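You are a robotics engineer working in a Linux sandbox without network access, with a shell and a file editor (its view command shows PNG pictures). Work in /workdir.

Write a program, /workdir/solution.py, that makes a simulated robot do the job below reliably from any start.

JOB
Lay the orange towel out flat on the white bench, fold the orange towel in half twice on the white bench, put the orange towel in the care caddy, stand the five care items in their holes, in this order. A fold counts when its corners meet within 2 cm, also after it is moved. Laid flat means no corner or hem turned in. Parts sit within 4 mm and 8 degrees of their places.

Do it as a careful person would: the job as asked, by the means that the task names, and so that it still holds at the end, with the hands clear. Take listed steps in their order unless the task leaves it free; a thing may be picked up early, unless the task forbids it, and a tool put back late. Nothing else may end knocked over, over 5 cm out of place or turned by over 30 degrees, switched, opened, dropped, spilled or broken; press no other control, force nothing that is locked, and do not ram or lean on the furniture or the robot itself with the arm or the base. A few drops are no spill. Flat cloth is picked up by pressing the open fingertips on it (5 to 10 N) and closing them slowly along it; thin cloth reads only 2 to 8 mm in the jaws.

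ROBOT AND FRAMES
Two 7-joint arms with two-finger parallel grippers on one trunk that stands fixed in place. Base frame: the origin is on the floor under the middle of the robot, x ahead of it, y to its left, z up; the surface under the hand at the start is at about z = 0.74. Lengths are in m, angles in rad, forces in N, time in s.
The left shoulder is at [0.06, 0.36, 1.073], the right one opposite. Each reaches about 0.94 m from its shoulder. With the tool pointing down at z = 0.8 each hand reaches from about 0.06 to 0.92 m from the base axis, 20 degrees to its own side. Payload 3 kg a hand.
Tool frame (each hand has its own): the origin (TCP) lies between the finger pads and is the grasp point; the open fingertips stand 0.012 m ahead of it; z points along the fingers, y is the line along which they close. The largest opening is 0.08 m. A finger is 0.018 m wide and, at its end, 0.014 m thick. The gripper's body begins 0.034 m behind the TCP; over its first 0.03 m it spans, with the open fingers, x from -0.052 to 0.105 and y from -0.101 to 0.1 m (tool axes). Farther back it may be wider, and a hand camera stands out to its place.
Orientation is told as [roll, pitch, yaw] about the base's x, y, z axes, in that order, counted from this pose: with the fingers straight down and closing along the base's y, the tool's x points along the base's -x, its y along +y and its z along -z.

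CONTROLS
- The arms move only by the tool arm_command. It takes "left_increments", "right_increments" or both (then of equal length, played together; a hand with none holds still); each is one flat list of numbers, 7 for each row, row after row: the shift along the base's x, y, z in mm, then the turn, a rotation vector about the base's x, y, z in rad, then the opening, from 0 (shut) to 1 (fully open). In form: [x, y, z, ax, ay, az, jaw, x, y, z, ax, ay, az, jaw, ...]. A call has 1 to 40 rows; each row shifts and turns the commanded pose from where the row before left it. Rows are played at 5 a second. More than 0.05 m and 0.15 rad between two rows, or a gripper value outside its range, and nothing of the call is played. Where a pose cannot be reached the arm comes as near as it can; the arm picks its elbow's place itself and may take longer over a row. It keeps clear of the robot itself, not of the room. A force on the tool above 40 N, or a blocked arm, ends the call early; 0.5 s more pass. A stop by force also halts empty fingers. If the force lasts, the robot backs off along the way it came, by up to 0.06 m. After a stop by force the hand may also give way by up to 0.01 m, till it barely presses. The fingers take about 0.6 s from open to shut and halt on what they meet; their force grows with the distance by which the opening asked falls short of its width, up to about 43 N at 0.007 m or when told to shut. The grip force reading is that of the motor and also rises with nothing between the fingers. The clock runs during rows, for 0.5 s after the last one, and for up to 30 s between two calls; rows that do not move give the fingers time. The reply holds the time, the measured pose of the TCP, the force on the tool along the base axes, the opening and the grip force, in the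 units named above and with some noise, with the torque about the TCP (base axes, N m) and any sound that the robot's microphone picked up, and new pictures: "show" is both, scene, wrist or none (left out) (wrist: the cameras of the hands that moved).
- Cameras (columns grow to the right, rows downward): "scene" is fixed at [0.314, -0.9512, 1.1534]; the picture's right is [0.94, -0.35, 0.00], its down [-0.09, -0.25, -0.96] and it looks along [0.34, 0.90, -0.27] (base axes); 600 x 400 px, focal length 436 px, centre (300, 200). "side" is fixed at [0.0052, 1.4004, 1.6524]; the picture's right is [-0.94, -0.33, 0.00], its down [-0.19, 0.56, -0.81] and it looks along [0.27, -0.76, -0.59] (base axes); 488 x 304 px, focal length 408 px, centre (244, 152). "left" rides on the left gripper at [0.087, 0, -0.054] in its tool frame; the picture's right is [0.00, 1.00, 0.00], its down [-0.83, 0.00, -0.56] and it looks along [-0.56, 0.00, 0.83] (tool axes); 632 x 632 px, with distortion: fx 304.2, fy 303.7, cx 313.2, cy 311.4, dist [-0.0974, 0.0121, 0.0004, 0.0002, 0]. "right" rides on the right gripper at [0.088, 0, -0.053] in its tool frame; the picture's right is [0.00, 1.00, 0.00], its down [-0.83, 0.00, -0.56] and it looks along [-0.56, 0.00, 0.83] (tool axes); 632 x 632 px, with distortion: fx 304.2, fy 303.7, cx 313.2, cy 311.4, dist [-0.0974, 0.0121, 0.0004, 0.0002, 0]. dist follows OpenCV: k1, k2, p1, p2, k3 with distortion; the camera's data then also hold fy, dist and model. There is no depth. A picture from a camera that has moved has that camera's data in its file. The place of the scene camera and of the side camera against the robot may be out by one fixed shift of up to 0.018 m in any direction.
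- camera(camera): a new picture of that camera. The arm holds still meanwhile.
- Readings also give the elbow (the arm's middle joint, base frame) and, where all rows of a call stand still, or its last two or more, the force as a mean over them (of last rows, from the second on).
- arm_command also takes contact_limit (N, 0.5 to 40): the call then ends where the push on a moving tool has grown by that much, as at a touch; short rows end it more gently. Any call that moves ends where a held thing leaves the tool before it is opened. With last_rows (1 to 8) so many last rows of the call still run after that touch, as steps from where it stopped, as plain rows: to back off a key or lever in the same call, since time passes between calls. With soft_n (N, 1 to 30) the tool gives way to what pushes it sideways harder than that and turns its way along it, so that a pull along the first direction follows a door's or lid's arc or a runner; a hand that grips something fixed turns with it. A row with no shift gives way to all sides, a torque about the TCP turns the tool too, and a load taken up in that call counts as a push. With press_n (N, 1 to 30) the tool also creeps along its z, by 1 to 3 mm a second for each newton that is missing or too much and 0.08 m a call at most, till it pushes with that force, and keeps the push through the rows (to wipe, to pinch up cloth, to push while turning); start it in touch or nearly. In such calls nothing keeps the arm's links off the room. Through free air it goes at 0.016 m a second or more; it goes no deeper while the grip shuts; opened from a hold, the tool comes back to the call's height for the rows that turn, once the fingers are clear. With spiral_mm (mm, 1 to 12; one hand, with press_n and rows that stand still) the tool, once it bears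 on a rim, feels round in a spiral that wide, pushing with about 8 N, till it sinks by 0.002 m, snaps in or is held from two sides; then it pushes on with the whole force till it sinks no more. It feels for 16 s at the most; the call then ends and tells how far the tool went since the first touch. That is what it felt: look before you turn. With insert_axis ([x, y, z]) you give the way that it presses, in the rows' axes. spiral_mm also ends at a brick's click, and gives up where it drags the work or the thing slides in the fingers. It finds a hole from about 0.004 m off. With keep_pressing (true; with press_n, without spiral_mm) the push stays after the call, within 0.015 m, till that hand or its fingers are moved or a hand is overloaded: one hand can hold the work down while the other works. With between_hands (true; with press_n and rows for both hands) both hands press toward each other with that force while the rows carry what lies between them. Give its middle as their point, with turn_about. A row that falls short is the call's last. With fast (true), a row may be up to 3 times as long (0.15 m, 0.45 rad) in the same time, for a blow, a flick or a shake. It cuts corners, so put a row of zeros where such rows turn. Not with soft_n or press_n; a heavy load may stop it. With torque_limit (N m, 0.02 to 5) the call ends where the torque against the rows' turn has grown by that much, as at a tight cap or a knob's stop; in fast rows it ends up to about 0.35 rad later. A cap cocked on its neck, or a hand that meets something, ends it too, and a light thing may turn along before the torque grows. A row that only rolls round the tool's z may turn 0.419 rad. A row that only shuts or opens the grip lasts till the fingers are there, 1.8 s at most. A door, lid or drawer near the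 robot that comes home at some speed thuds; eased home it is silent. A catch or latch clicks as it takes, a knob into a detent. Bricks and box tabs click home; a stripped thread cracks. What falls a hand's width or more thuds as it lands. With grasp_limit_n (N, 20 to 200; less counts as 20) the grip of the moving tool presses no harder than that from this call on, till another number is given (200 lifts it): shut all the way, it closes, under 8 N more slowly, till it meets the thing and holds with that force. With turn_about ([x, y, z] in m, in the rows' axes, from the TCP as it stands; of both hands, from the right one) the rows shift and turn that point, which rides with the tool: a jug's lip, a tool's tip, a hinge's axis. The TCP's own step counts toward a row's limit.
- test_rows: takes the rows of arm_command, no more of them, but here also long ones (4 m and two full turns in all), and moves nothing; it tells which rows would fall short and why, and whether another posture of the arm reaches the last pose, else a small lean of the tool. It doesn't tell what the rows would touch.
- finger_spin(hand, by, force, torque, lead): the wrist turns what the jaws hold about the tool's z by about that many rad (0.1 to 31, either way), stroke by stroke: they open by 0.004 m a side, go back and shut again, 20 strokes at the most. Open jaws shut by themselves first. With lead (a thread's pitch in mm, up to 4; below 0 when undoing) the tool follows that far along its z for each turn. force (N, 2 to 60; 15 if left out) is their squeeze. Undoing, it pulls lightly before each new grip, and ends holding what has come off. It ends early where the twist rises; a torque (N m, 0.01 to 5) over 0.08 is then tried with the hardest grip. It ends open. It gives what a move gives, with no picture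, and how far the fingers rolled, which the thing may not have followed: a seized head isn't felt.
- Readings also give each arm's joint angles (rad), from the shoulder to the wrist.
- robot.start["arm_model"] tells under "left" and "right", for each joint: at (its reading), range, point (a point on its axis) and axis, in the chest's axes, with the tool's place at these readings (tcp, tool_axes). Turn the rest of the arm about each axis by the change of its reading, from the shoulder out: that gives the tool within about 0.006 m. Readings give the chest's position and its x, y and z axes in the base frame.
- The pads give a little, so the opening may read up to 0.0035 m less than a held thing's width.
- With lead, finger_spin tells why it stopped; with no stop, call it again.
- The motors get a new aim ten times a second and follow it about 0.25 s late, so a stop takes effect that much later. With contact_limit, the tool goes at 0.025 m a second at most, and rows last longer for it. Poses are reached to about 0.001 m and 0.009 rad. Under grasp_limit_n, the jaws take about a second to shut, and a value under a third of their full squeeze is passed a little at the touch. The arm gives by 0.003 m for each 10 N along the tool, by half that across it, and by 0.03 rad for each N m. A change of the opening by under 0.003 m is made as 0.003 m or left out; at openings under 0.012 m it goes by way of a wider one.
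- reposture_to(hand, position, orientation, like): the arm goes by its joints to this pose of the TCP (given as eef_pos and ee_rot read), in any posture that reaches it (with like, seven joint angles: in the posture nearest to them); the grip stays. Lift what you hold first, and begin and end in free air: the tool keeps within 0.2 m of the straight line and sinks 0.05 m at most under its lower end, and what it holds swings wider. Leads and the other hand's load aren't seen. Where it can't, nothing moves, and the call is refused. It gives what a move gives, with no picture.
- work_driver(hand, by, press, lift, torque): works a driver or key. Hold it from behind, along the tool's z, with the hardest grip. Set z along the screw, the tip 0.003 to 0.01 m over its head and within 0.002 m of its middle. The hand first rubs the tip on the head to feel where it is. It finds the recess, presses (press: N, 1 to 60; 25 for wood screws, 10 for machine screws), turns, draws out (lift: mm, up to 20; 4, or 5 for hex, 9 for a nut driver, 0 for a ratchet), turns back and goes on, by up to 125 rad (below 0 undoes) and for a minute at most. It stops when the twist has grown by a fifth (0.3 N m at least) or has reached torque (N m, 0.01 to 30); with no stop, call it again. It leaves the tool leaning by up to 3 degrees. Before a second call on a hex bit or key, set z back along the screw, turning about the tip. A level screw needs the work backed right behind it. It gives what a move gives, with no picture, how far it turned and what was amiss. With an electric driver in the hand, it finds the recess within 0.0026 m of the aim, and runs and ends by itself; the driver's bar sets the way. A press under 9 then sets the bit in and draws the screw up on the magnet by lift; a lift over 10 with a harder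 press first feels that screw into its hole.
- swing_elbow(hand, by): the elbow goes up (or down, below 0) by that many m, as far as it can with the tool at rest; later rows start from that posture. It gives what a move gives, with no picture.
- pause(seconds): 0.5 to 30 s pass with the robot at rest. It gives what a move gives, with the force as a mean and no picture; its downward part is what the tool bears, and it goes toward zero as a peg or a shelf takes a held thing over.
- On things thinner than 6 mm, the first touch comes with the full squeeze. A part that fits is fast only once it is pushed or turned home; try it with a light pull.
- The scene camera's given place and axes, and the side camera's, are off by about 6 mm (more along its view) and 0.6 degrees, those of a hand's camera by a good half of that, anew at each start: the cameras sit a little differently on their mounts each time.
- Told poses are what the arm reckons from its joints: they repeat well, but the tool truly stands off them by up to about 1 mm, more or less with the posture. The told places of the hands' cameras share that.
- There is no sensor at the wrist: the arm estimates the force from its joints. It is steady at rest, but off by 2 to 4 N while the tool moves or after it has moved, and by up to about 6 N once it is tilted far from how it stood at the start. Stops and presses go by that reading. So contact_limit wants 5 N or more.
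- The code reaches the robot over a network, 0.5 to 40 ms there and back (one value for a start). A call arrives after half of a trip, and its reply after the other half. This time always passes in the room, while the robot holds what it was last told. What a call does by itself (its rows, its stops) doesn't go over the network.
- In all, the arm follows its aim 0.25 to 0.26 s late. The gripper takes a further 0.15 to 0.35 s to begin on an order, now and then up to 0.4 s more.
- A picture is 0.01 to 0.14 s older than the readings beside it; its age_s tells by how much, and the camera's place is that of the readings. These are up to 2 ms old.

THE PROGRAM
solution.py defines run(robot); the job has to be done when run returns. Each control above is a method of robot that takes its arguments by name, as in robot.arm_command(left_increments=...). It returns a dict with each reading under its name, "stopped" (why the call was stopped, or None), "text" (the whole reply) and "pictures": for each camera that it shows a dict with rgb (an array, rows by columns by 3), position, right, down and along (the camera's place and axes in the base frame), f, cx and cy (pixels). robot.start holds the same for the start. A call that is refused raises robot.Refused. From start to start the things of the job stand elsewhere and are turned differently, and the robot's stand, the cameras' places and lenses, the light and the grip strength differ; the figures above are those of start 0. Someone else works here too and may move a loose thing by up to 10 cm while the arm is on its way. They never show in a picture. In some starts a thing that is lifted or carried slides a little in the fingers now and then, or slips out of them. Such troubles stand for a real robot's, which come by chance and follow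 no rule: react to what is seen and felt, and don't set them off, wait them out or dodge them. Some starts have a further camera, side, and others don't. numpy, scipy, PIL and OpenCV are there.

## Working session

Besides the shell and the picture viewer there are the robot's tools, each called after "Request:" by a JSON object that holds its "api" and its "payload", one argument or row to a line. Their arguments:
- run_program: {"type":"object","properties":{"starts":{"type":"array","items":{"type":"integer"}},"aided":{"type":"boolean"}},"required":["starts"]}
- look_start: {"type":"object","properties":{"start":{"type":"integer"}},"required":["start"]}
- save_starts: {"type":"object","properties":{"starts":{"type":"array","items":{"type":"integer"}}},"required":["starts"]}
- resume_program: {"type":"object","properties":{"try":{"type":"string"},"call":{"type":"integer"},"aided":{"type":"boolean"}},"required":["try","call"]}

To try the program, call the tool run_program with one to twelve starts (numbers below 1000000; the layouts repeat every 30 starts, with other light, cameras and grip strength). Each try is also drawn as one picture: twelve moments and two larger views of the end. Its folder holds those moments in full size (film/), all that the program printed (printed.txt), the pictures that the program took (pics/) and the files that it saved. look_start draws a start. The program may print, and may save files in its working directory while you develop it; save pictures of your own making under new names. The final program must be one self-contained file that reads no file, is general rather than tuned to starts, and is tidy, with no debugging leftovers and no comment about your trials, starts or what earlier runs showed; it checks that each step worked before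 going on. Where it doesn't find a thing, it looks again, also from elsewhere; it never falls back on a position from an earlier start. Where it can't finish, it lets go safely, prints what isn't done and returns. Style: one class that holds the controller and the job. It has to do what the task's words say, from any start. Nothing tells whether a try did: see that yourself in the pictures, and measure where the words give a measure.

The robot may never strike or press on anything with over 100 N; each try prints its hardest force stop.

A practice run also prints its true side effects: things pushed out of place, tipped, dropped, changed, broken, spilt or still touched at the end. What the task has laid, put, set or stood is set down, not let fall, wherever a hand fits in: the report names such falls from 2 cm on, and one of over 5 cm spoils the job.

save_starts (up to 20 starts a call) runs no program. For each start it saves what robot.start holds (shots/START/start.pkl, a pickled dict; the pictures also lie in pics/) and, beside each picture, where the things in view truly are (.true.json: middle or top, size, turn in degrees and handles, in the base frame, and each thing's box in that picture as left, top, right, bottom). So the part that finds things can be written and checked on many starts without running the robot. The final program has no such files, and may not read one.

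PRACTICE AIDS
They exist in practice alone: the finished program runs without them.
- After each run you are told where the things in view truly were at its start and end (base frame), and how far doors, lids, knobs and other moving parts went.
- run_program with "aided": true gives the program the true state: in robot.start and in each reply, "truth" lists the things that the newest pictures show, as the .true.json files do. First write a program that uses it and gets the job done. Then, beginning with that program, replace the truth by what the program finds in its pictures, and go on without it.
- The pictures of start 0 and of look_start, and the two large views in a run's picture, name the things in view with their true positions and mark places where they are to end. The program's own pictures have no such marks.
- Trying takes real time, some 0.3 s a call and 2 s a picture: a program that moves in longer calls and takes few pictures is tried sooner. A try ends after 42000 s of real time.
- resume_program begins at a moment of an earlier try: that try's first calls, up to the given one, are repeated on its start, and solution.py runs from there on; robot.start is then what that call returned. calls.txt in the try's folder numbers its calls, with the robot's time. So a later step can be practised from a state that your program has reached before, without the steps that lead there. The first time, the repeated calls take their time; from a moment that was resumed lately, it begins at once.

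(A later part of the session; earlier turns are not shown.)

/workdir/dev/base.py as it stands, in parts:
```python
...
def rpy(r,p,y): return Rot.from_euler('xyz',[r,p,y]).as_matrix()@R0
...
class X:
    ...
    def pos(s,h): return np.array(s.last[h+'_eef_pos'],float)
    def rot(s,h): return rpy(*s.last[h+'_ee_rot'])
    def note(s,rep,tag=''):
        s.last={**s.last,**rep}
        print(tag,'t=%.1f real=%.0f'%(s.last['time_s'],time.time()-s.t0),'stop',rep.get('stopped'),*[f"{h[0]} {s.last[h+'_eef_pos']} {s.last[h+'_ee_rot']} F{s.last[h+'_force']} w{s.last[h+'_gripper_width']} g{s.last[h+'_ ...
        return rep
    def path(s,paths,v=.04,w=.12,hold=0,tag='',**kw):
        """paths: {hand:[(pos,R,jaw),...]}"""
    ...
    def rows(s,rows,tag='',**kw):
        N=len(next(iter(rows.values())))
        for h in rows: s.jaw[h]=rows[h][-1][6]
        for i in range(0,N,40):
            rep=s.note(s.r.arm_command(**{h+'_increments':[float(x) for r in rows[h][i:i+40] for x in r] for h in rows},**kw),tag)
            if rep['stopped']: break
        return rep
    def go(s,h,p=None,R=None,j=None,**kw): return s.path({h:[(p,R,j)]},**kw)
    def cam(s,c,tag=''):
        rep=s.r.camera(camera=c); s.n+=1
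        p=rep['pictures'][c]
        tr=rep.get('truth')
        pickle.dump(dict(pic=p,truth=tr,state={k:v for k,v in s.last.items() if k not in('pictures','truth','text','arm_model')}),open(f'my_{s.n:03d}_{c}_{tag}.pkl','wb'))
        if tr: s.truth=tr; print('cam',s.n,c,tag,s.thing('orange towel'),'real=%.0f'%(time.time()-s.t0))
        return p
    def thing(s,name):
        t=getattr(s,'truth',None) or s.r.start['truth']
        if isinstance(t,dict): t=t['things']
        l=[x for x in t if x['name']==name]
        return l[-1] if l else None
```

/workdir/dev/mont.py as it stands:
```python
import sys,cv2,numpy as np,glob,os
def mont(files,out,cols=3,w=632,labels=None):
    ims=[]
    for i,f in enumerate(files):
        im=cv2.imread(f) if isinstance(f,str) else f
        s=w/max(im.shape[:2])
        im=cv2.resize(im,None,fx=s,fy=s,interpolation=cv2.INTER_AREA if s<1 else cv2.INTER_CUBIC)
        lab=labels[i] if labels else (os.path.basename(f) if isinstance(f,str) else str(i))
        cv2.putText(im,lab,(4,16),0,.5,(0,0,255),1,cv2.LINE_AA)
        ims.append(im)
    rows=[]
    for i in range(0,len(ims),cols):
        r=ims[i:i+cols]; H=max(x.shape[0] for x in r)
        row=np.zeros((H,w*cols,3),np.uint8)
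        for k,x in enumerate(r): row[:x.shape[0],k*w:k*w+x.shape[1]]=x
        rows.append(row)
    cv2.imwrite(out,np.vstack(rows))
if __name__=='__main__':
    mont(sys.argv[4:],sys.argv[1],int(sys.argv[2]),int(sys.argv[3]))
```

View /workdir/v/a.png

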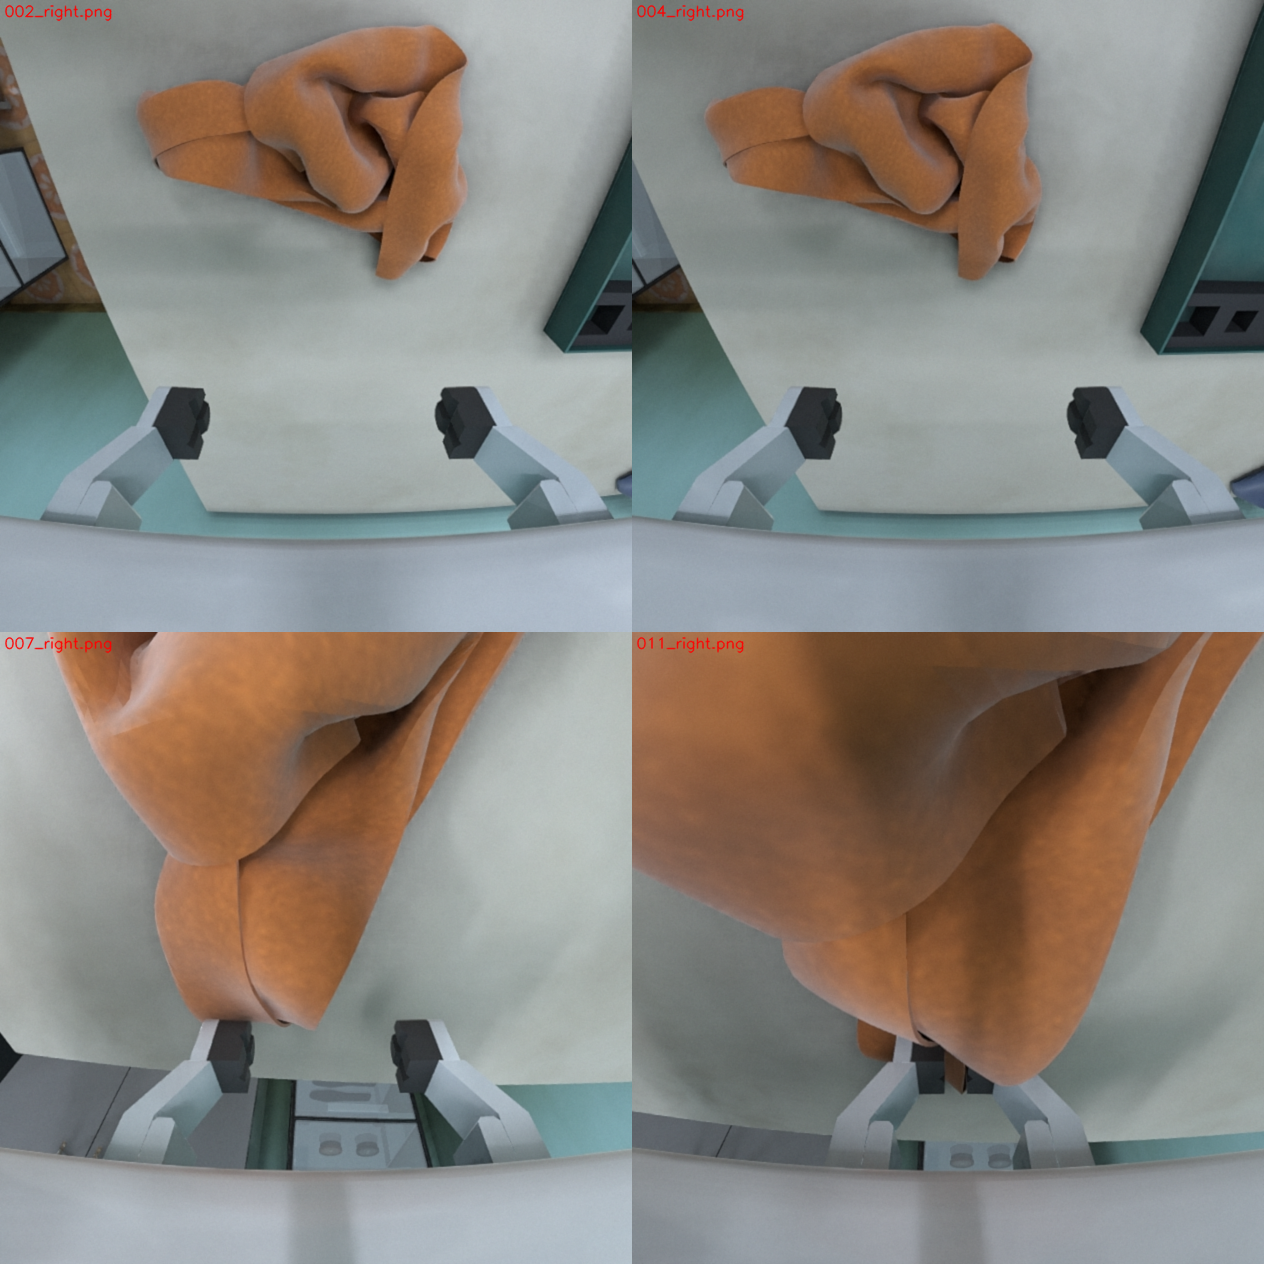

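```bash
cd /workdir/dev && python3 - <<'E'
import re
s=open('base.py').read()
s=s.replace("""'stop',rep.get('stopped'),*[f"{h[0]} {s.last[h+'_eef_pos']} {s.last[h+'_ee_rot']} F{s.last[h+'_force']} w{s.last[h+'_gripper_width']} g{s.last[h+'_gripper_force']}" for h in('left','right')],flush=True)""","""(rep.get('stopped') or '')[:70],*[f"{h[0]} {s.last[h+'_eef_pos']} {np.round(s.last[h+'_ee_rot'],2)} F{s.last[h+'_force']} w{s.last[h+'_gripper_width']} g{s.last[h+'_gripper_force']}" for h in hs],flush=True)""")
s=s.replace("def note(s,rep,tag=''):","def note(s,rep,tag='',hs=('left','right')):")
s=s.replace("**kw),tag)\n","**kw),tag,list(rows))\n")
s=s.replace("print('cam',s.n,c,tag,s.thing('orange towel'),'real=%.0f'%(time.time()-s.t0))","t=s.thing('orange towel'); print('   cam',s.n,c,tag,t and (t['own_corners'],t['lies_open']))")
open('base.py','w').write(s)
E
cat > e2.py <<'E'
def run(robot):
    x=X(robot)
    t=x.thing('orange towel'); c=np.array(t['own_corners']); m=np.array(t['centre'])
    d=m-c[0]; d[2]=0; d/=np.linalg.norm(d)
    g=c[0]+d*.02
    yaw=np.arctan2(d[1],d[0])
    if yaw>np.pi/2: yaw-=np.pi
    x.go('right',[g[0],g[1],.83],rpy(0,0,yaw),1)
    rep=x.go('right',[g[0],g[1],.745],contact_limit=5,v=.01)
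    x.cam('right','down')
    rep=x.rows({'right':[[0]*6+[0]]*6})
    x.cam('right','grip')
    x.go('right',[g[0],g[1],.80],v=.01)
    x.go('right',[.5,-.2,1.25],rpy(0,0,0),hold=5)
    x.cam('right','hang'); x.cam('scene'); x.cam('side')
    x.go('left',[.5,.15,1.1],rpy(0,-.9,-np.pi/2))
    x.cam('left','hang')
    # drag down
    x.path({'right':[([.75,-.2,1.2],None,None),([.75,-.2,1.15],None,None),([.35,-.2,.79],None,None)]},v=.03)
    x.cam('scene')
    x.go('right',j=1,hold=3)
    x.go('right',[.6,-.2,1.1])
    x.cam('right','laid')
E
cat base.py e2.py > ../solution.py
```

```text
(no output)
```

Request:
{"api": "run_program", "payload": {
  "starts": [0,4,15],
  "aided": true
}}

```text
start 0: the program ran to its end; ended at 31 s after 17 calls; force stops 1, the hardest at 40 N; side effects: none; picture: runs/004_start0/film.png
truly, at the start (base frame, m): orange towel middle [0.44, -0.198, 0.761], its own corners [[0.451, -0.31, 0.747], [0.416, -0.243, 0.741], [0.533, -0.151, 0.754], [0.415, -0.204, 0.741]], 19% lying open; white bench top [0.64, 0.179, 0.74], turned 90.0 degrees; care caddy top [0.415, 0.154, 0.744], turned 90.0 degrees; green solution bottle middle [0.492, 0.349, 0.794], turned -90.0 degrees; mini whitener bottle middle [0.306, 0.349, 0.788], turned -90.0 degrees; round dauber brush middle [0.552, 0.349, 0.79], turned -90.0 degrees; suede eraser middle [0.428, 0.349, 0.779], turned -90.0 degrees; cedar block middle [0.366, 0.349, 0.775], turned -90.0 degrees; stock board middle [0.43, 0.349, 0.744], turned -90.0 degrees; care caddy middle [0.445, 0.154, 0.758], turned -90.0 degrees; folded grey shorts middle [0.436, 0.579, 0.764], turned -89.0 degrees; folded black shorts middle [0.428, 0.576, 0.748], turned -91.0 degrees
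truly, at the end (base frame, m): orange towel middle [0.427, -0.198, 0.748], its own corners [[0.288, -0.157, 0.743], [0.418, -0.161, 0.751], [0.639, -0.269, 0.741], [0.538, -0.236, 0.741]], 36% lying open; white bench top [0.64, 0.179, 0.74], turned 90.0 degrees; care caddy top [0.415, 0.154, 0.744], turned 90.0 degrees; green solution bottle middle [0.492, 0.349, 0.794], turned -90.0 degrees; mini whitener bottle middle [0.306, 0.349, 0.788], turned -90.0 degrees; round dauber brush middle [0.552, 0.349, 0.79], turned -90.0 degrees; suede eraser middle [0.428, 0.349, 0.779], turned -90.0 degrees; cedar block middle [0.366, 0.349, 0.775], turned -90.0 degrees; care caddy middle [0.445, 0.154, 0.758], turned -90.0 degrees; stock board middle [0.43, 0.349, 0.744], turned -90.0 degrees
 t=3.2 real=2  r [0.4495, -0.2905, 0.8307] [ 0.    0.   -1.48] F[0.8, -1.2, 0.2] w0.08 g0.0
 t=7.1 real=9 stopped in row 9 (right hand): the force on the tool passed its limit  r [0.4482, -0.2899, 0.7519] [-0.    0.   -1.47] F[0.9, -0.5, 0.8] w0.08 g0.1
   cam 1 right down ([[0.454, -0.32, 0.748], [0.416, -0.243, 0.741], [0.532, -0.151, 0.754], [0.415, -0.204, 0.741]], 0.2)
 t=10.1 real=19  r [0.4487, -0.2904, 0.752] [-0.    0.   -1.47] F[1.0, -0.1, 0.2] w0.0029 g42.8
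   cam 2 right grip ([[0.479, -0.297, 0.745], [0.42, -0.243, 0.741], [0.532, -0.15, 0.754], [0.415, -0.204, 0.741]], 0.18)
 t=11.7 real=26  r [0.4489, -0.2901, 0.7997] [-0.    0.   -1.47] F[1.3, -1.3, -0.8] w0.0029 g42.7
 t=15.8 real=43  r [0.4997, -0.2005, 1.25] [ 0. -0. -0.] F[-0.2, -0.5, -1.4] w0.0027 g42.4
   cam 3 right hang ([[0.524, -0.177, 1.237], [0.481, -0.165, 1.129], [0.459, -0.26, 0.89], [0.41, -0.23, 0.959]], 0.09)
   cam 4 scene  ([[0.524, -0.177, 1.237], [0.481, -0.165, 1.128], [0.458, -0.262, 0.891], [0.409, -0.232, 0.959]], 0.09)
   cam 5 side  ([[0.524, -0.177, 1.237], [0.48, -0.166, 1.128], [0.458, -0.264, 0.891], [0.409, -0.233, 0.959]], 0.09)
 t=19.5 real=60  l [0.5002, 0.1496, 1.1005] [ 0.01 -0.9  -1.58] F[0.5, -2.2, 0.0] w0.08 g0.0
   cam 6 left hang ([[0.524, -0.177, 1.237], [0.481, -0.166, 1.128], [0.455, -0.265, 0.891], [0.408, -0.232, 0.959]], 0.09)
 t=26.0 real=90  r [0.3501, -0.1998, 0.7894] [ 0. -0. -0.] F[1.3, -2.5, -0.8] w0.0027 g43.5
   cam 7 scene  ([[0.374, -0.177, 0.776], [0.417, -0.161, 0.751], [0.639, -0.269, 0.741], [0.538, -0.236, 0.741]], 0.33)
 t=28.0 real=96  r [0.3502, -0.1999, 0.7896] [ 0. -0. -0.] F[1.4, -2.6, -0.7] w0.08 g0.1
 t=30.5 real=97  r [0.6003, -0.2008, 1.0997] [ 0.  0. -0.] F[0.0, -1.3, 1.1] w0.08 g0.1
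   cam 8 right laid ([[0.288, -0.157, 0.743], [0.418, -0.161, 0.751], [0.639, -0.269, 0.741], [0.538, -0.236, 0.741]], 0.36)

start 4: the program ran to its end; ended at 30 s after 17 calls; force stops 0; side effects: none; picture: runs/004_start4/film.png
truly, at the start (base frame, m): orange towel middle [0.442, -0.175, 0.763], its own corners [[0.517, -0.247, 0.748], [0.443, -0.202, 0.741], [0.473, -0.061, 0.757], [0.424, -0.243, 0.744]], 17% lying open; white bench top [0.64, 0.179, 0.74], turned 90.0 degrees; care caddy top [0.415, 0.154, 0.744], turned 90.0 degrees; green solution bottle middle [0.492, 0.349, 0.794], turned -90.0 degrees; mini whitener bottle middle [0.283, 0.355, 0.788], turned 175.0 degrees; round dauber brush middle [0.552, 0.349, 0.79], turned -90.0 degrees; suede eraser middle [0.428, 0.349, 0.779], turned -90.0 degrees; cedar block middle [0.366, 0.349, 0.775], turned -90.0 degrees; stock board middle [0.43, 0.349, 0.744], turned -90.0 degrees; care caddy middle [0.445, 0.154, 0.758], turned -90.0 degrees; folded grey shorts middle [0.436, 0.579, 0.764], turned -89.0 degrees; folded black shorts middle [0.428, 0.576, 0.748], turned -91.0 degrees
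truly, at the end (base frame, m): orange towel middle [0.413, -0.219, 0.754], its own corners [[0.376, -0.235, 0.791], [0.336, -0.149, 0.742], [0.501, -0.104, 0.741], [0.59, -0.228, 0.741]], 30% lying open; white bench top [0.64, 0.179, 0.74], turned 90.0 degrees; care caddy top [0.415, 0.154, 0.744], turned 90.0 degrees; green solution bottle middle [0.492, 0.349, 0.794], turned -90.0 degrees; mini whitener bottle middle [0.283, 0.355, 0.788], turned 175.0 degrees; round dauber brush middle [0.552, 0.349, 0.79], turned -90.0 degrees; suede eraser middle [0.428, 0.349, 0.779], turned -90.0 degrees; cedar block middle [0.366, 0.349, 0.775], turned -90.0 degrees; care caddy middle [0.445, 0.154, 0.758], turned -90.0 degrees; stock board middle [0.43, 0.349, 0.744], turned -90.0 degrees
 t=2.0 real=1  r [0.5022, -0.2339, 0.8306] [ 0.    0.   -0.77] F[-0.9, -0.8, 0.5] w0.0801 g0.1
 t=6.0 real=9 stopped in row 9 (right hand): the force on the tool changed by as muc r [0.5038, -0.2324, 0.7546] [-0.    0.   -0.77] F[-0.8, -1.1, 3.3] w0.0801 g0.0
   cam 1 right down ([[0.53, -0.261, 0.743], [0.442, -0.202, 0.741], [0.473, -0.061, 0.758], [0.424, -0.242, 0.741]], 0.18)
 t=9.6 real=22  r [0.5026, -0.2328, 0.7547] [-0.    0.   -0.77] F[-0.8, -2.7, 1.5] w0.0044 g29.1
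   cam 2 right grip ([[0.53, -0.254, 0.775], [0.448, -0.186, 0.741], [0.469, -0.059, 0.76], [0.423, -0.242, 0.741]], 0.17)
 t=11.2 real=29  r [0.5029, -0.2332, 0.7995] [-0.   -0.   -0.77] F[-0.5, -0.3, -0.3] w0.0044 g28.9
 t=15.1 real=47  r [0.5003, -0.1999, 1.2495] [ 0. -0.  0.] F[-0.8, -1.1, -0.1] w0.004 g29.0
   cam 3 right hang ([[0.537, -0.193, 1.264], [0.453, -0.174, 1.184], [0.48, -0.131, 0.98], [0.504, -0.262, 0.949]], 0.11)
   cam 4 scene  ([[0.537, -0.193, 1.264], [0.453, -0.174, 1.184], [0.482, -0.131, 0.98], [0.503, -0.261, 0.949]], 0.11)
   cam 5 side  ([[0.537, -0.193, 1.264], [0.454, -0.174, 1.184], [0.484, -0.131, 0.98], [0.503, -0.261, 0.949]], 0.11)
 t=18.9 real=60  l [0.5008, 0.1509, 1.1003] [ 0.   -0.9  -1.57] F[1.7, -0.7, -0.2] w0.0801 g0.1
   cam 6 left hang ([[0.537, -0.193, 1.264], [0.454, -0.174, 1.184], [0.485, -0.132, 0.981], [0.505, -0.26, 0.949]], 0.11)
 t=25.3 real=87  r [0.3498, -0.2, 0.7904] [0.   0.   0.01] F[-1.6, -1.0, 1.5] w0.004 g29.3
   cam 7 scene  ([[0.387, -0.193, 0.805], [0.332, -0.152, 0.741], [0.501, -0.104, 0.741], [0.591, -0.229, 0.742]], 0.27)
 t=27.5 real=93  r [0.3501, -0.1997, 0.7905] [0. 0. 0.] F[-1.6, -1.1, 1.7] w0.0801 g0.0
 t=30.0 real=96  r [0.6004, -0.1998, 1.101] [0. 0. 0.] F[-0.3, -0.6, 0.1] w0.0801 g0.1
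   cam 8 right laid ([[0.376, -0.235, 0.791], [0.336, -0.149, 0.742], [0.501, -0.104, 0.741], [0.59, -0.228, 0.741]], 0.3)

start 15: the program ran to its end; ended at 29 s after 17 calls; force stops 0; side effects: none; picture: runs/004_start15/film.png
truly, at the start (base frame, m): orange towel middle [0.489, -0.197, 0.761], its own corners [[0.533, -0.306, 0.743], [0.489, -0.242, 0.741], [0.571, -0.13, 0.774], [0.429, -0.191, 0.741]], 24% lying open; white bench top [0.64, 0.179, 0.74], turned 90.0 degrees; care caddy top [0.415, 0.154, 0.744], turned 90.0 degrees; green solution bottle middle [0.492, 0.349, 0.794], turned -90.0 degrees; mini whitener bottle middle [0.306, 0.349, 0.788], turned -90.0 degrees; round dauber brush middle [0.552, 0.349, 0.79], turned -90.0 degrees; suede eraser middle [0.428, 0.349, 0.779], turned -90.0 degrees; cedar block middle [0.366, 0.349, 0.775], turned -90.0 degrees; stock board middle [0.43, 0.349, 0.744], turned -90.0 degrees; care caddy middle [0.445, 0.154, 0.758], turned -90.0 degrees; folded grey shorts middle [0.436, 0.579, 0.764], turned -89.0 degrees; folded black shorts middle [0.428, 0.576, 0.748], turned -91.0 degrees
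truly, at the end (base frame, m): orange towel middle [0.441, -0.194, 0.749], its own corners [[0.38, -0.169, 0.787], [0.459, -0.271, 0.748], [0.646, -0.156, 0.743], [0.512, -0.249, 0.781]], 40% lying open; white bench top [0.64, 0.179, 0.74], turned 90.0 degrees; care caddy top [0.415, 0.154, 0.744], turned 90.0 degrees; green solution bottle middle [0.492, 0.349, 0.794], turned -90.0 degrees; mini whitener bottle middle [0.306, 0.349, 0.788], turned -90.0 degrees; round dauber brush middle [0.552, 0.349, 0.79], turned -90.0 degrees; suede eraser middle [0.428, 0.349, 0.779], turned -90.0 degrees; cedar block middle [0.366, 0.349, 0.775], turned -90.0 degrees; care caddy middle [0.445, 0.154, 0.758], turned -90.0 degrees; stock board middle [0.43, 0.349, 0.744], turned -90.0 degrees
 t=2.5 real=1  r [0.5258, -0.2879, 0.8301] [ 0.    0.   -1.19] F[0.3, 0.0, -0.3] w0.0799 g0.1
 t=6.4 real=9 stopped in row 9 (right hand): the force on the tool changed by as muc r [0.526, -0.2875, 0.7583] [-0.    0.   -1.19] F[-0.3, -1.0, 0.9] w0.0799 g0.0
   cam 1 right down ([[0.535, -0.305, 0.742], [0.498, -0.231, 0.741], [0.571, -0.129, 0.774], [0.429, -0.191, 0.741]], 0.25)
 t=8.9 real=18  r [0.526, -0.2876, 0.7614] [ 0.   -0.   -1.19] F[-2.3, 0.4, 3.5] w0.0058 g28.8
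   cam 2 right grip ([[0.555, -0.29, 0.763], [0.522, -0.218, 0.741], [0.573, -0.102, 0.772], [0.429, -0.191, 0.741]], 0.25)
 t=10.3 real=23  r [0.5248, -0.2878, 0.7965] [ 0.    0.   -1.19] F[-0.7, 0.7, -0.4] w0.0031 g28.7
 t=14.2 real=36  r [0.4999, -0.2003, 1.2501] [-0.  0.  0.] F[-0.3, -0.5, -0.7] w0.0031 g28.8
   cam 3 right hang ([[0.545, -0.183, 1.253], [0.481, -0.217, 1.06], [0.49, -0.152, 0.89], [0.478, -0.243, 0.957]], 0.11)
   cam 4 scene  ([[0.545, -0.183, 1.253], [0.482, -0.217, 1.06], [0.491, -0.152, 0.89], [0.478, -0.245, 0.957]], 0.12)
   cam 5 side  ([[0.545, -0.183, 1.253], [0.482, -0.218, 1.06], [0.491, -0.153, 0.89], [0.478, -0.247, 0.958]], 0.12)
 t=17.9 real=49  l [0.5002, 0.1501, 1.1005] [ 0.   -0.9  -1.58] F[-1.5, -1.0, -1.1] w0.0799 g0.1
   cam 6 left hang ([[0.545, -0.184, 1.253], [0.484, -0.221, 1.061], [0.493, -0.161, 0.889], [0.482, -0.253, 0.958]], 0.11)
 t=24.3 real=71  r [0.3496, -0.1996, 0.7901] [-0.  0.  0.] F[2.1, -0.5, -1.9] w0.0031 g29.1
   cam 7 scene  ([[0.402, -0.191, 0.794], [0.459, -0.259, 0.777], [0.645, -0.157, 0.742], [0.553, -0.247, 0.779]], 0.34)
 t=26.4 real=76  r [0.35, -0.1994, 0.7902] [-0.  0.  0.] F[2.0, -0.8, -1.5] w0.0799 g0.1
 t=28.9 real=78  r [0.6005, -0.1999, 1.1007] [-0.  0.  0.] F[-0.7, -1.4, -1.5] w0.0799 g0.0
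   cam 8 right laid ([[0.38, -0.169, 0.787], [0.459, -0.271, 0.748], [0.646, -0.156, 0.743], [0.512, -0.249, 0.781]], 0.4)
```

```bash
cd /workdir; cat > dev/show.py <<'E'
import sys,glob,pickle,os,cv2,numpy as np
sys.path.insert(0,'/workdir/dev')
from mont import mont
# usage: show.py cols w pattern...
fs=[]
for p in sys.argv[3:]: fs+=sorted(glob.glob('/workdir/runs/'+p))
ims=[];lab=[]
for f in fs:
    if f.endswith('.pkl'):
        d=pickle.load(open(f,'rb')); ims.append(d['pic']['rgb'][:,:,::-1].copy())
    else: ims.append(cv2.imread(f))
    lab.append(f.split('/')[3].replace('start','s')+' '+os.path.basename(f)[:-4].replace('my_',''))
mont(ims,'/workdir/v/a.png',int(sys.argv[1]),int(sys.argv[2]),lab)
print(len(fs))
E
python3 dev/show.py 4 450 '004_start0/my_00[2468]*' '004_start4/my_00[2468]*' '004_start15/my_00[2468]*'
```

```text
12
```

View /workdir/v/a.png

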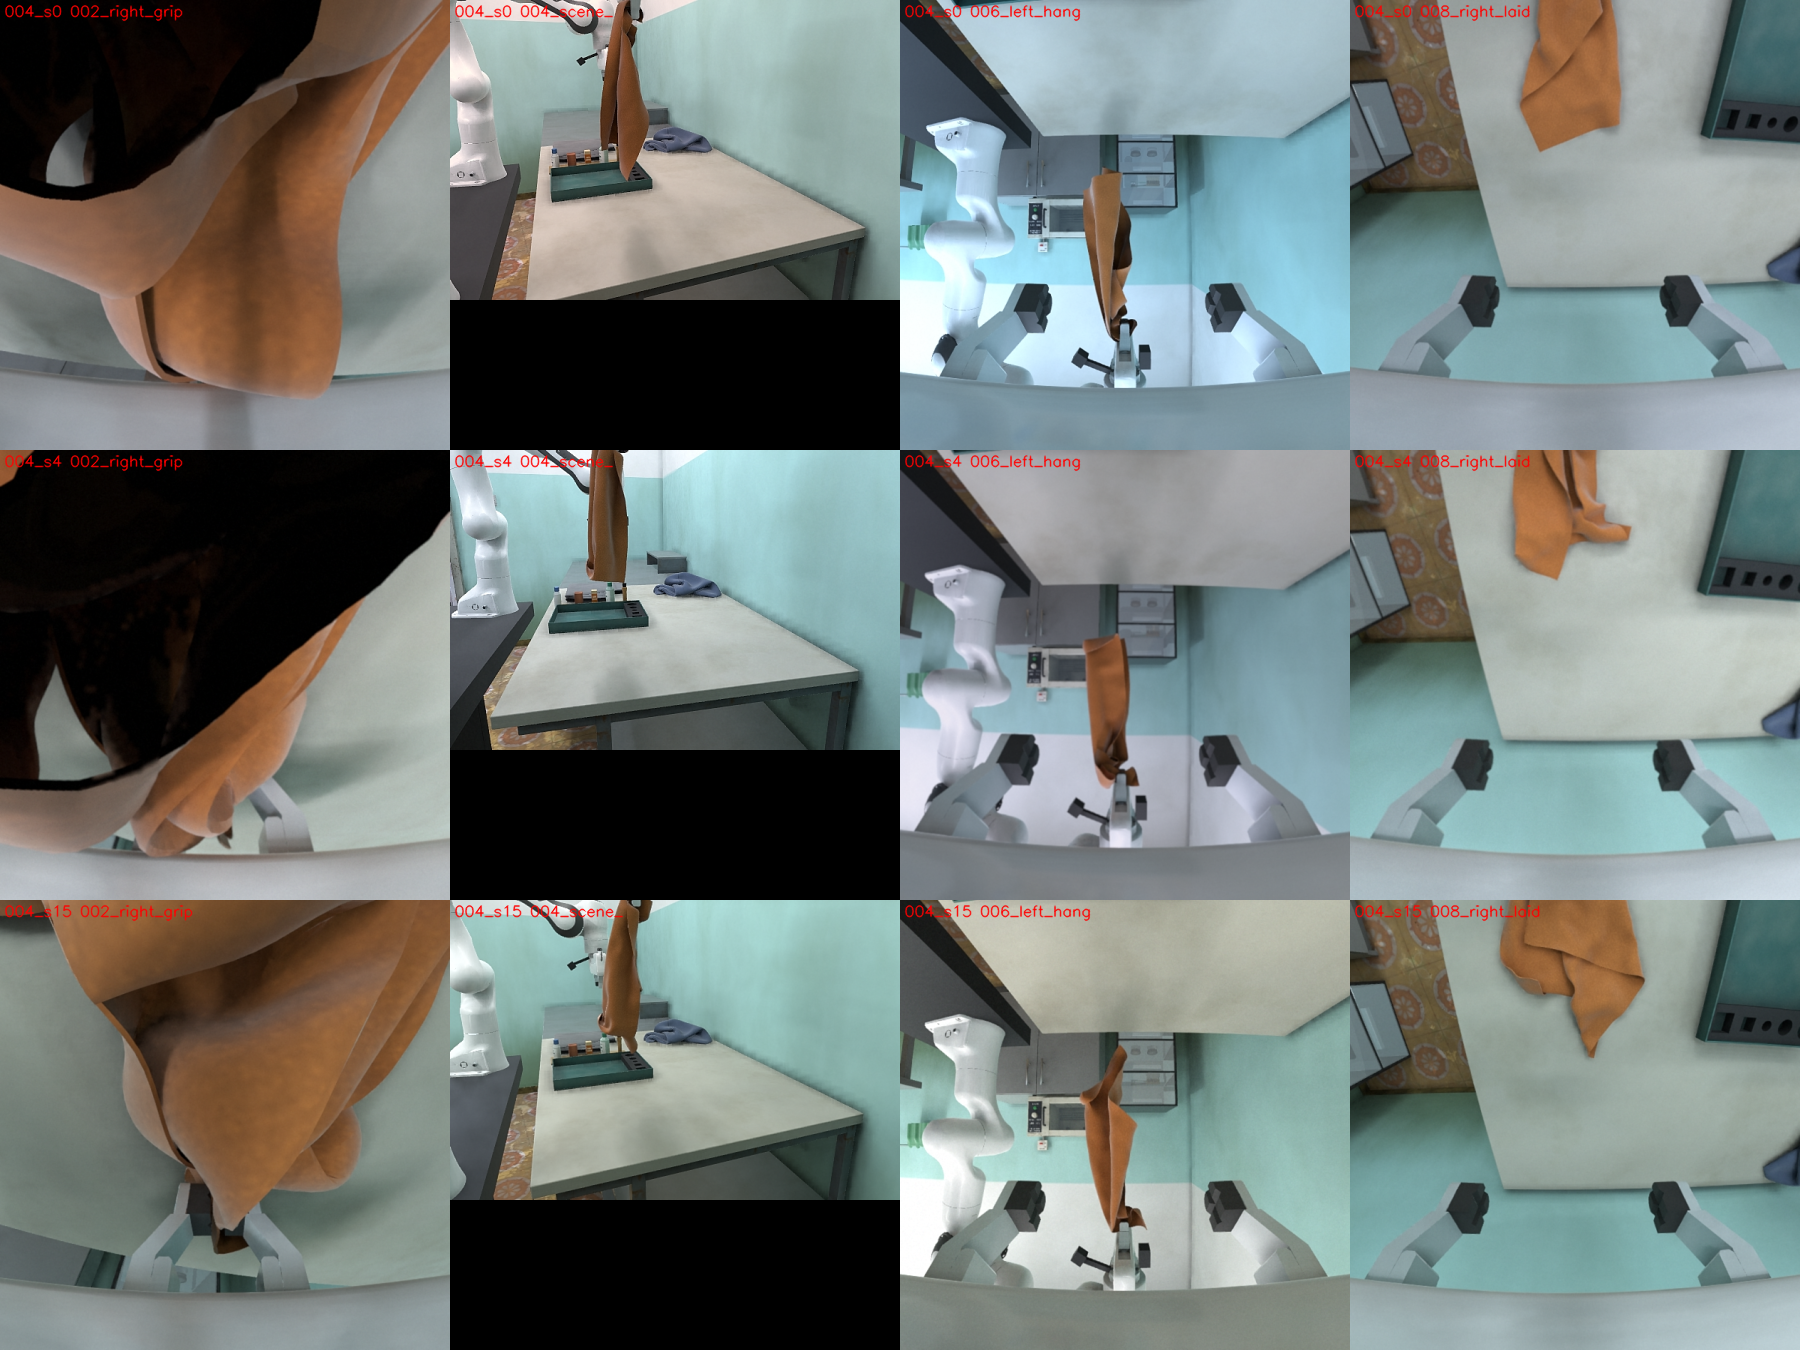

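```bash
cd /workdir/dev && cat > vis.py <<'E'
def project(pic,P):
    P=np.asarray(P,float); d=P-pic['position']
    z=d@pic['along']; z=np.where(z>1e-3,z,np.nan); x=d@pic['right']/z; y=d@pic['down']/z
    if pic.get('dist') is not None:
        k1,k2,p1,p2,k3=pic['dist']; r2=x*x+y*y; g=1+r2*(k1+r2*(k2+r2*k3))
        g=np.where(r2<3.5,g,np.nan)
        x,y=x*g+2*p1*x*y+p2*(r2+2*x*x),y*g+p1*(r2+2*y*y)+2*p2*x*y
    return np.stack([pic['cx']+pic['f']*x,pic['cy']+pic.get('fy',pic['f'])*y],-1)
def ortho(pic,box,z=.742,res=.001,img=None):
    xs=np.arange(box[0],box[1],res); ys=np.arange(box[2],box[3],res)
    G=np.stack([*np.meshgrid(xs,ys,indexing='ij'),np.full((len(xs),len(ys)),z)],-1)
    uv=np.nan_to_num(project(pic,G),nan=-10).astype(np.float32)-.5
    return cv2.remap(pic['rgb'] if img is None else img,uv[...,0],uv[...,1],cv2.INTER_LINEAR)
def orange(im):
    f=im.astype(np.float32)+4
    return (f[...,0]>1.28*f[...,1])&(f[...,0]>1.6*f[...,2])&(f[...,1]>.95*f[...,2])
def outline(pic,box):
    o=ortho(pic,box); m=orange(o).astype(np.uint8)
    m=cv2.morphologyEx(m,cv2.MORPH_OPEN,np.ones((3,3),np.uint8))
    cs,_=cv2.findContours(m,cv2.RETR_EXTERNAL,cv2.CHAIN_APPROX_NONE)
    c=max(cs,key=cv2.contourArea)[:,0,::-1]*.001+[box[0],box[2]]
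    from scipy.ndimage import gaussian_filter1d
    c=gaussian_filter1d(c,1.5,axis=0,mode='wrap')
    c=np.vstack([c,c[:1]]); s=np.r_[0,np.cumsum(np.linalg.norm(np.diff(c,axis=0),axis=1))]
    t=np.arange(0,s[-1],.001)
    return np.stack([np.interp(t,s,c[:,0]),np.interp(t,s,c[:,1])],1),o
def unit(v): v=np.asarray(v,float); return v/np.linalg.norm(v)
def cross(a,b): return a[...,0]*b[...,1]-a[...,1]*b[...,0]
def corner_at(c,i):
    n=len(c); L=[]
    for sg in(1,-1):
        pts=c[(i+sg*np.arange(8,45))%n]; m=pts.mean(0); d=np.linalg.svd(pts-m)[2][0]
        if d@(m-c[i])<0: d=-d
        k=30
        while k<320:
            q=c[(i+sg*np.arange(5,k+5))%n]; u=unit(q[-1]-q[0])
            if np.abs(cross(q-q[0],u)).max()>.002+.015*k*.001: break
            k+=3
        L.append((m,d,k*.001,c[(i+sg*np.arange(0,k))%n]))
    (m1,d1,l1,q1),(m2,d2,l2,q2)=L
    ang=np.degrees(np.arccos(np.clip(d1@d2,-1,1)))
    tip=m1+d1*cross(m2-m1,d2)/cross(d1,d2) if 30<ang<150 else c[i]
    return dict(tip=tip,p=c[i],ang=ang,d=[d1,d2],l=[l1,l2],q=[q1,q2],blunt=np.linalg.norm(tip-c[i]),bis=unit(d1+d2))
def far_corner(c,origin):
    i=int(np.argmax(np.linalg.norm(c-origin,axis=1))); k=corner_at(c,i)
    j=i+np.arange(-10,11); i=int(j[np.argmin(c[j%len(c)]@k['bis'])])%len(c)
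    k=corner_at(c,i); k['far']=np.linalg.norm(k['tip']-origin)
    print('   corner tip',k['tip'],'ang %.0f l %.3f %.3f blunt %.4f far %.3f'%(k['ang'],*k['l'],k['blunt'],k['far']))
    return k
E
cat > e3.py <<'E'
def wrap(a): return (a+np.pi)%(2*np.pi)-np.pi
def near_yaw(axis,pref):
    y=np.arctan2(axis[1],axis[0])-np.pi/2
    return pref+wrap(2*(y-pref))/2
def pinch(x,h,p,yaw,op=.04,f=7):
    x.path({h:[([p[0],p[1],.84],rpy(0,0,yaw),op/.08),([p[0],p[1],.762],None,None)]})
    j=op/.08
    x.rows({h:[[0]*6+[j]]*4+[[0]*6+[k] for k in np.linspace(j,0,5)[1:]]+[[0]*7]*2},press_n=f,tag='pinch')
    x.cam(h,'pinched')
    x.go(h,x.pos(h)+[0,0,.03],v=.008,hold=1,tag='lifted')
    return x.last[h+'_gripper_width']>.0008
def look(x,h,c,tag,z=1.08):
    sh=np.array([.06,.36 if h=='left' else -.36]); yaw=0
    x.go(h,[c[0]+.0,c[1],z],rpy(0,.3,0))
    return x.cam(h,tag)
def run(robot):
    x=X(robot)
    t=x.thing('orange towel'); m=np.array(t['centre'])
    b=x.thing('white bench')['top']; xn=b[0]-.39; ye=b[1]-.577; yw=b[1]-.143; ym=(ye+yw)/2
    box=[xn+.004,xn+.76,ye+.004,yw+.05]
    x.go('left',[.4,.3,1.1])
    pic=look(x,'right',m,'heap')
    c,o=outline(pic,box); m=c.mean(0)
    i=np.argmax(np.linalg.norm(c-m,axis=1)); d=unit(m-c[i]); g=c[i]+d*.03
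    yaw=near_yaw([-d[1],d[0]],0)
    x.path({'right':[([*g,.84],rpy(0,0,yaw),1),([*g,.775],None,None)]})
    x.go('right',[*g,.755],v=.003,contact_limit=6)
    x.rows({'right':[[0]*7]*3})
    x.go('right',[*g,.80],v=.01)
    land=np.array([max(xn+.08,.36),yw-.14]); dr=unit([1,-.15])
    for it in range(3):
        x.path({'right':[([*x.pos('right')[:2],1.2],None,None),([*land,1.2],rpy(0,0,0),None)]},hold=2)
        end=land+dr*.42
        x.path({'right':[([*(land+dr*.0),1.15],None,None),([*(land+dr*.1),1.03],None,None),([*end,.785],None,None)]},v=.03)
        x.go('right',j=.6,hold=1)
        x.go('right',x.pos('right')+[0,0,.1])
        pic=look(x,'right',land+dr*.2,'laid1')
        c,o=outline(pic,box); k=far_corner(c,end)
        g=k['tip']+k['bis']*.03
        if 75<k['ang']<105 and min(k['l'])>.045 and k['blunt']<.006: break
        pinch(x,'right',g,near_yaw([-k['bis'][1],k['bis'][0]],0),.05)
    x.go('right',[.5,-.55,1.15],rpy(0,0,0))
    x.go('left',[g[0],g[1],1.0],rpy(0,0,-.5))
    pinch(x,'left',g,near_yaw([-k['bis'][1],k['bis'][0]],-.5),.04)
    x.go('left',[*g,1.2])
    end=np.array([max(xn+.04,.32),yw-.1]); dr=unit([-1,.45]); land=end-dr*.42
    st=land+dr*.12
    x.go('left',[*st,1.2],rpy(0,-.3,-.7),hold=2)
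    x.cam('scene','hangA')
    x.path({'left':[([*st,1.12],None,None),([*(st+dr*.06),1.0],None,None),([*end,.80],rpy(0,0,-.7),None)]},v=.03)
    x.go('right',[.6,ym-.08,1.08],rpy(0,.3,0)); pic=x.cam('right','laid2')
    c,o=outline(pic,box); k=far_corner(c,end)
    s=int(np.argmax(k['l'])); dq=min(k['l'][s]-.015,.11)
    q=k['q'][s][int(dq*1000)]; n=unit(k['d'][1-s]-k['d'][s]*(k['d'][0]@k['d'][1]))
    g=q+n*.024
    pinch(x,'right',g,near_yaw(n,0),.03)
    D=np.hypot(.3-.045,.3-dq-.02)
    print('dq',dq,'D',D)
    xs=end[0]+.22; yl=yw-.05
    x.path({'right':[([*g,1.05],None,None),([xs,yl-D+.02,1.05],rpy(0,0,np.pi/2*np.sign(near_yaw(n,0))),None)],'left':[([*end,1.05],None,None),([xs,yl,1.05],None,None)]},hold=2)
    x.cam('scene','hangAQ'); x.cam('side','hangAQ')
    xe=end[0]+.02
    x.path({'right':[([xs,yl-D+.02,.98],None,None),([xe,yl-D+.02,.79],None,None)],'left':[([xs,yl,.98],None,None),([xe,yl,.79],None,None)]},v=.025)
    x.go('right',j=.6,hold=1); x.go('right',x.pos('right')+[0,0,.12])
    x.go('right',[.58,ym-.08,1.08],rpy(0,.3,0)); pic=x.cam('right','laid3')
    c,o=outline(pic,box); k=far_corner(c,np.array([xe-2,ym]))
    g=k['tip']+k['bis']*.03
    pinch(x,'right',g,near_yaw([-k['bis'][1],k['bis'][0]],0),.04)
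    D=.255; xs=end[0]+.25
    x.path({'right':[([*g,1.1],None,None),([xs,yl-D,1.1],rpy(0,0,0),None)],'left':[([xe,yl,1.1],None,None),([xs,yl,1.1],None,None)]},hold=2)
    x.cam('scene','hangAC'); x.cam('side','hangAC')
    x.path({'right':[([xs,yl-D,1.02],None,None),([xe,yl-D,.765],None,None)],'left':[([xs,yl,1.02],None,None),([xe,yl,.765],None,None)]},v=.025)
    x.path({h:[(None,None,.5)] for h in('left','right')},hold=1)
    x.path({h:[(x.pos(h)+[0,0,.15],None,None)] for h in('left','right')})
    x.go('left',[.4,.3,1.1])
    look(x,'right',[xe+.15,yl-.13],'flat')
E
cat base.py vis.py e3.py > ../solution.py
```

```text
(no output)
```

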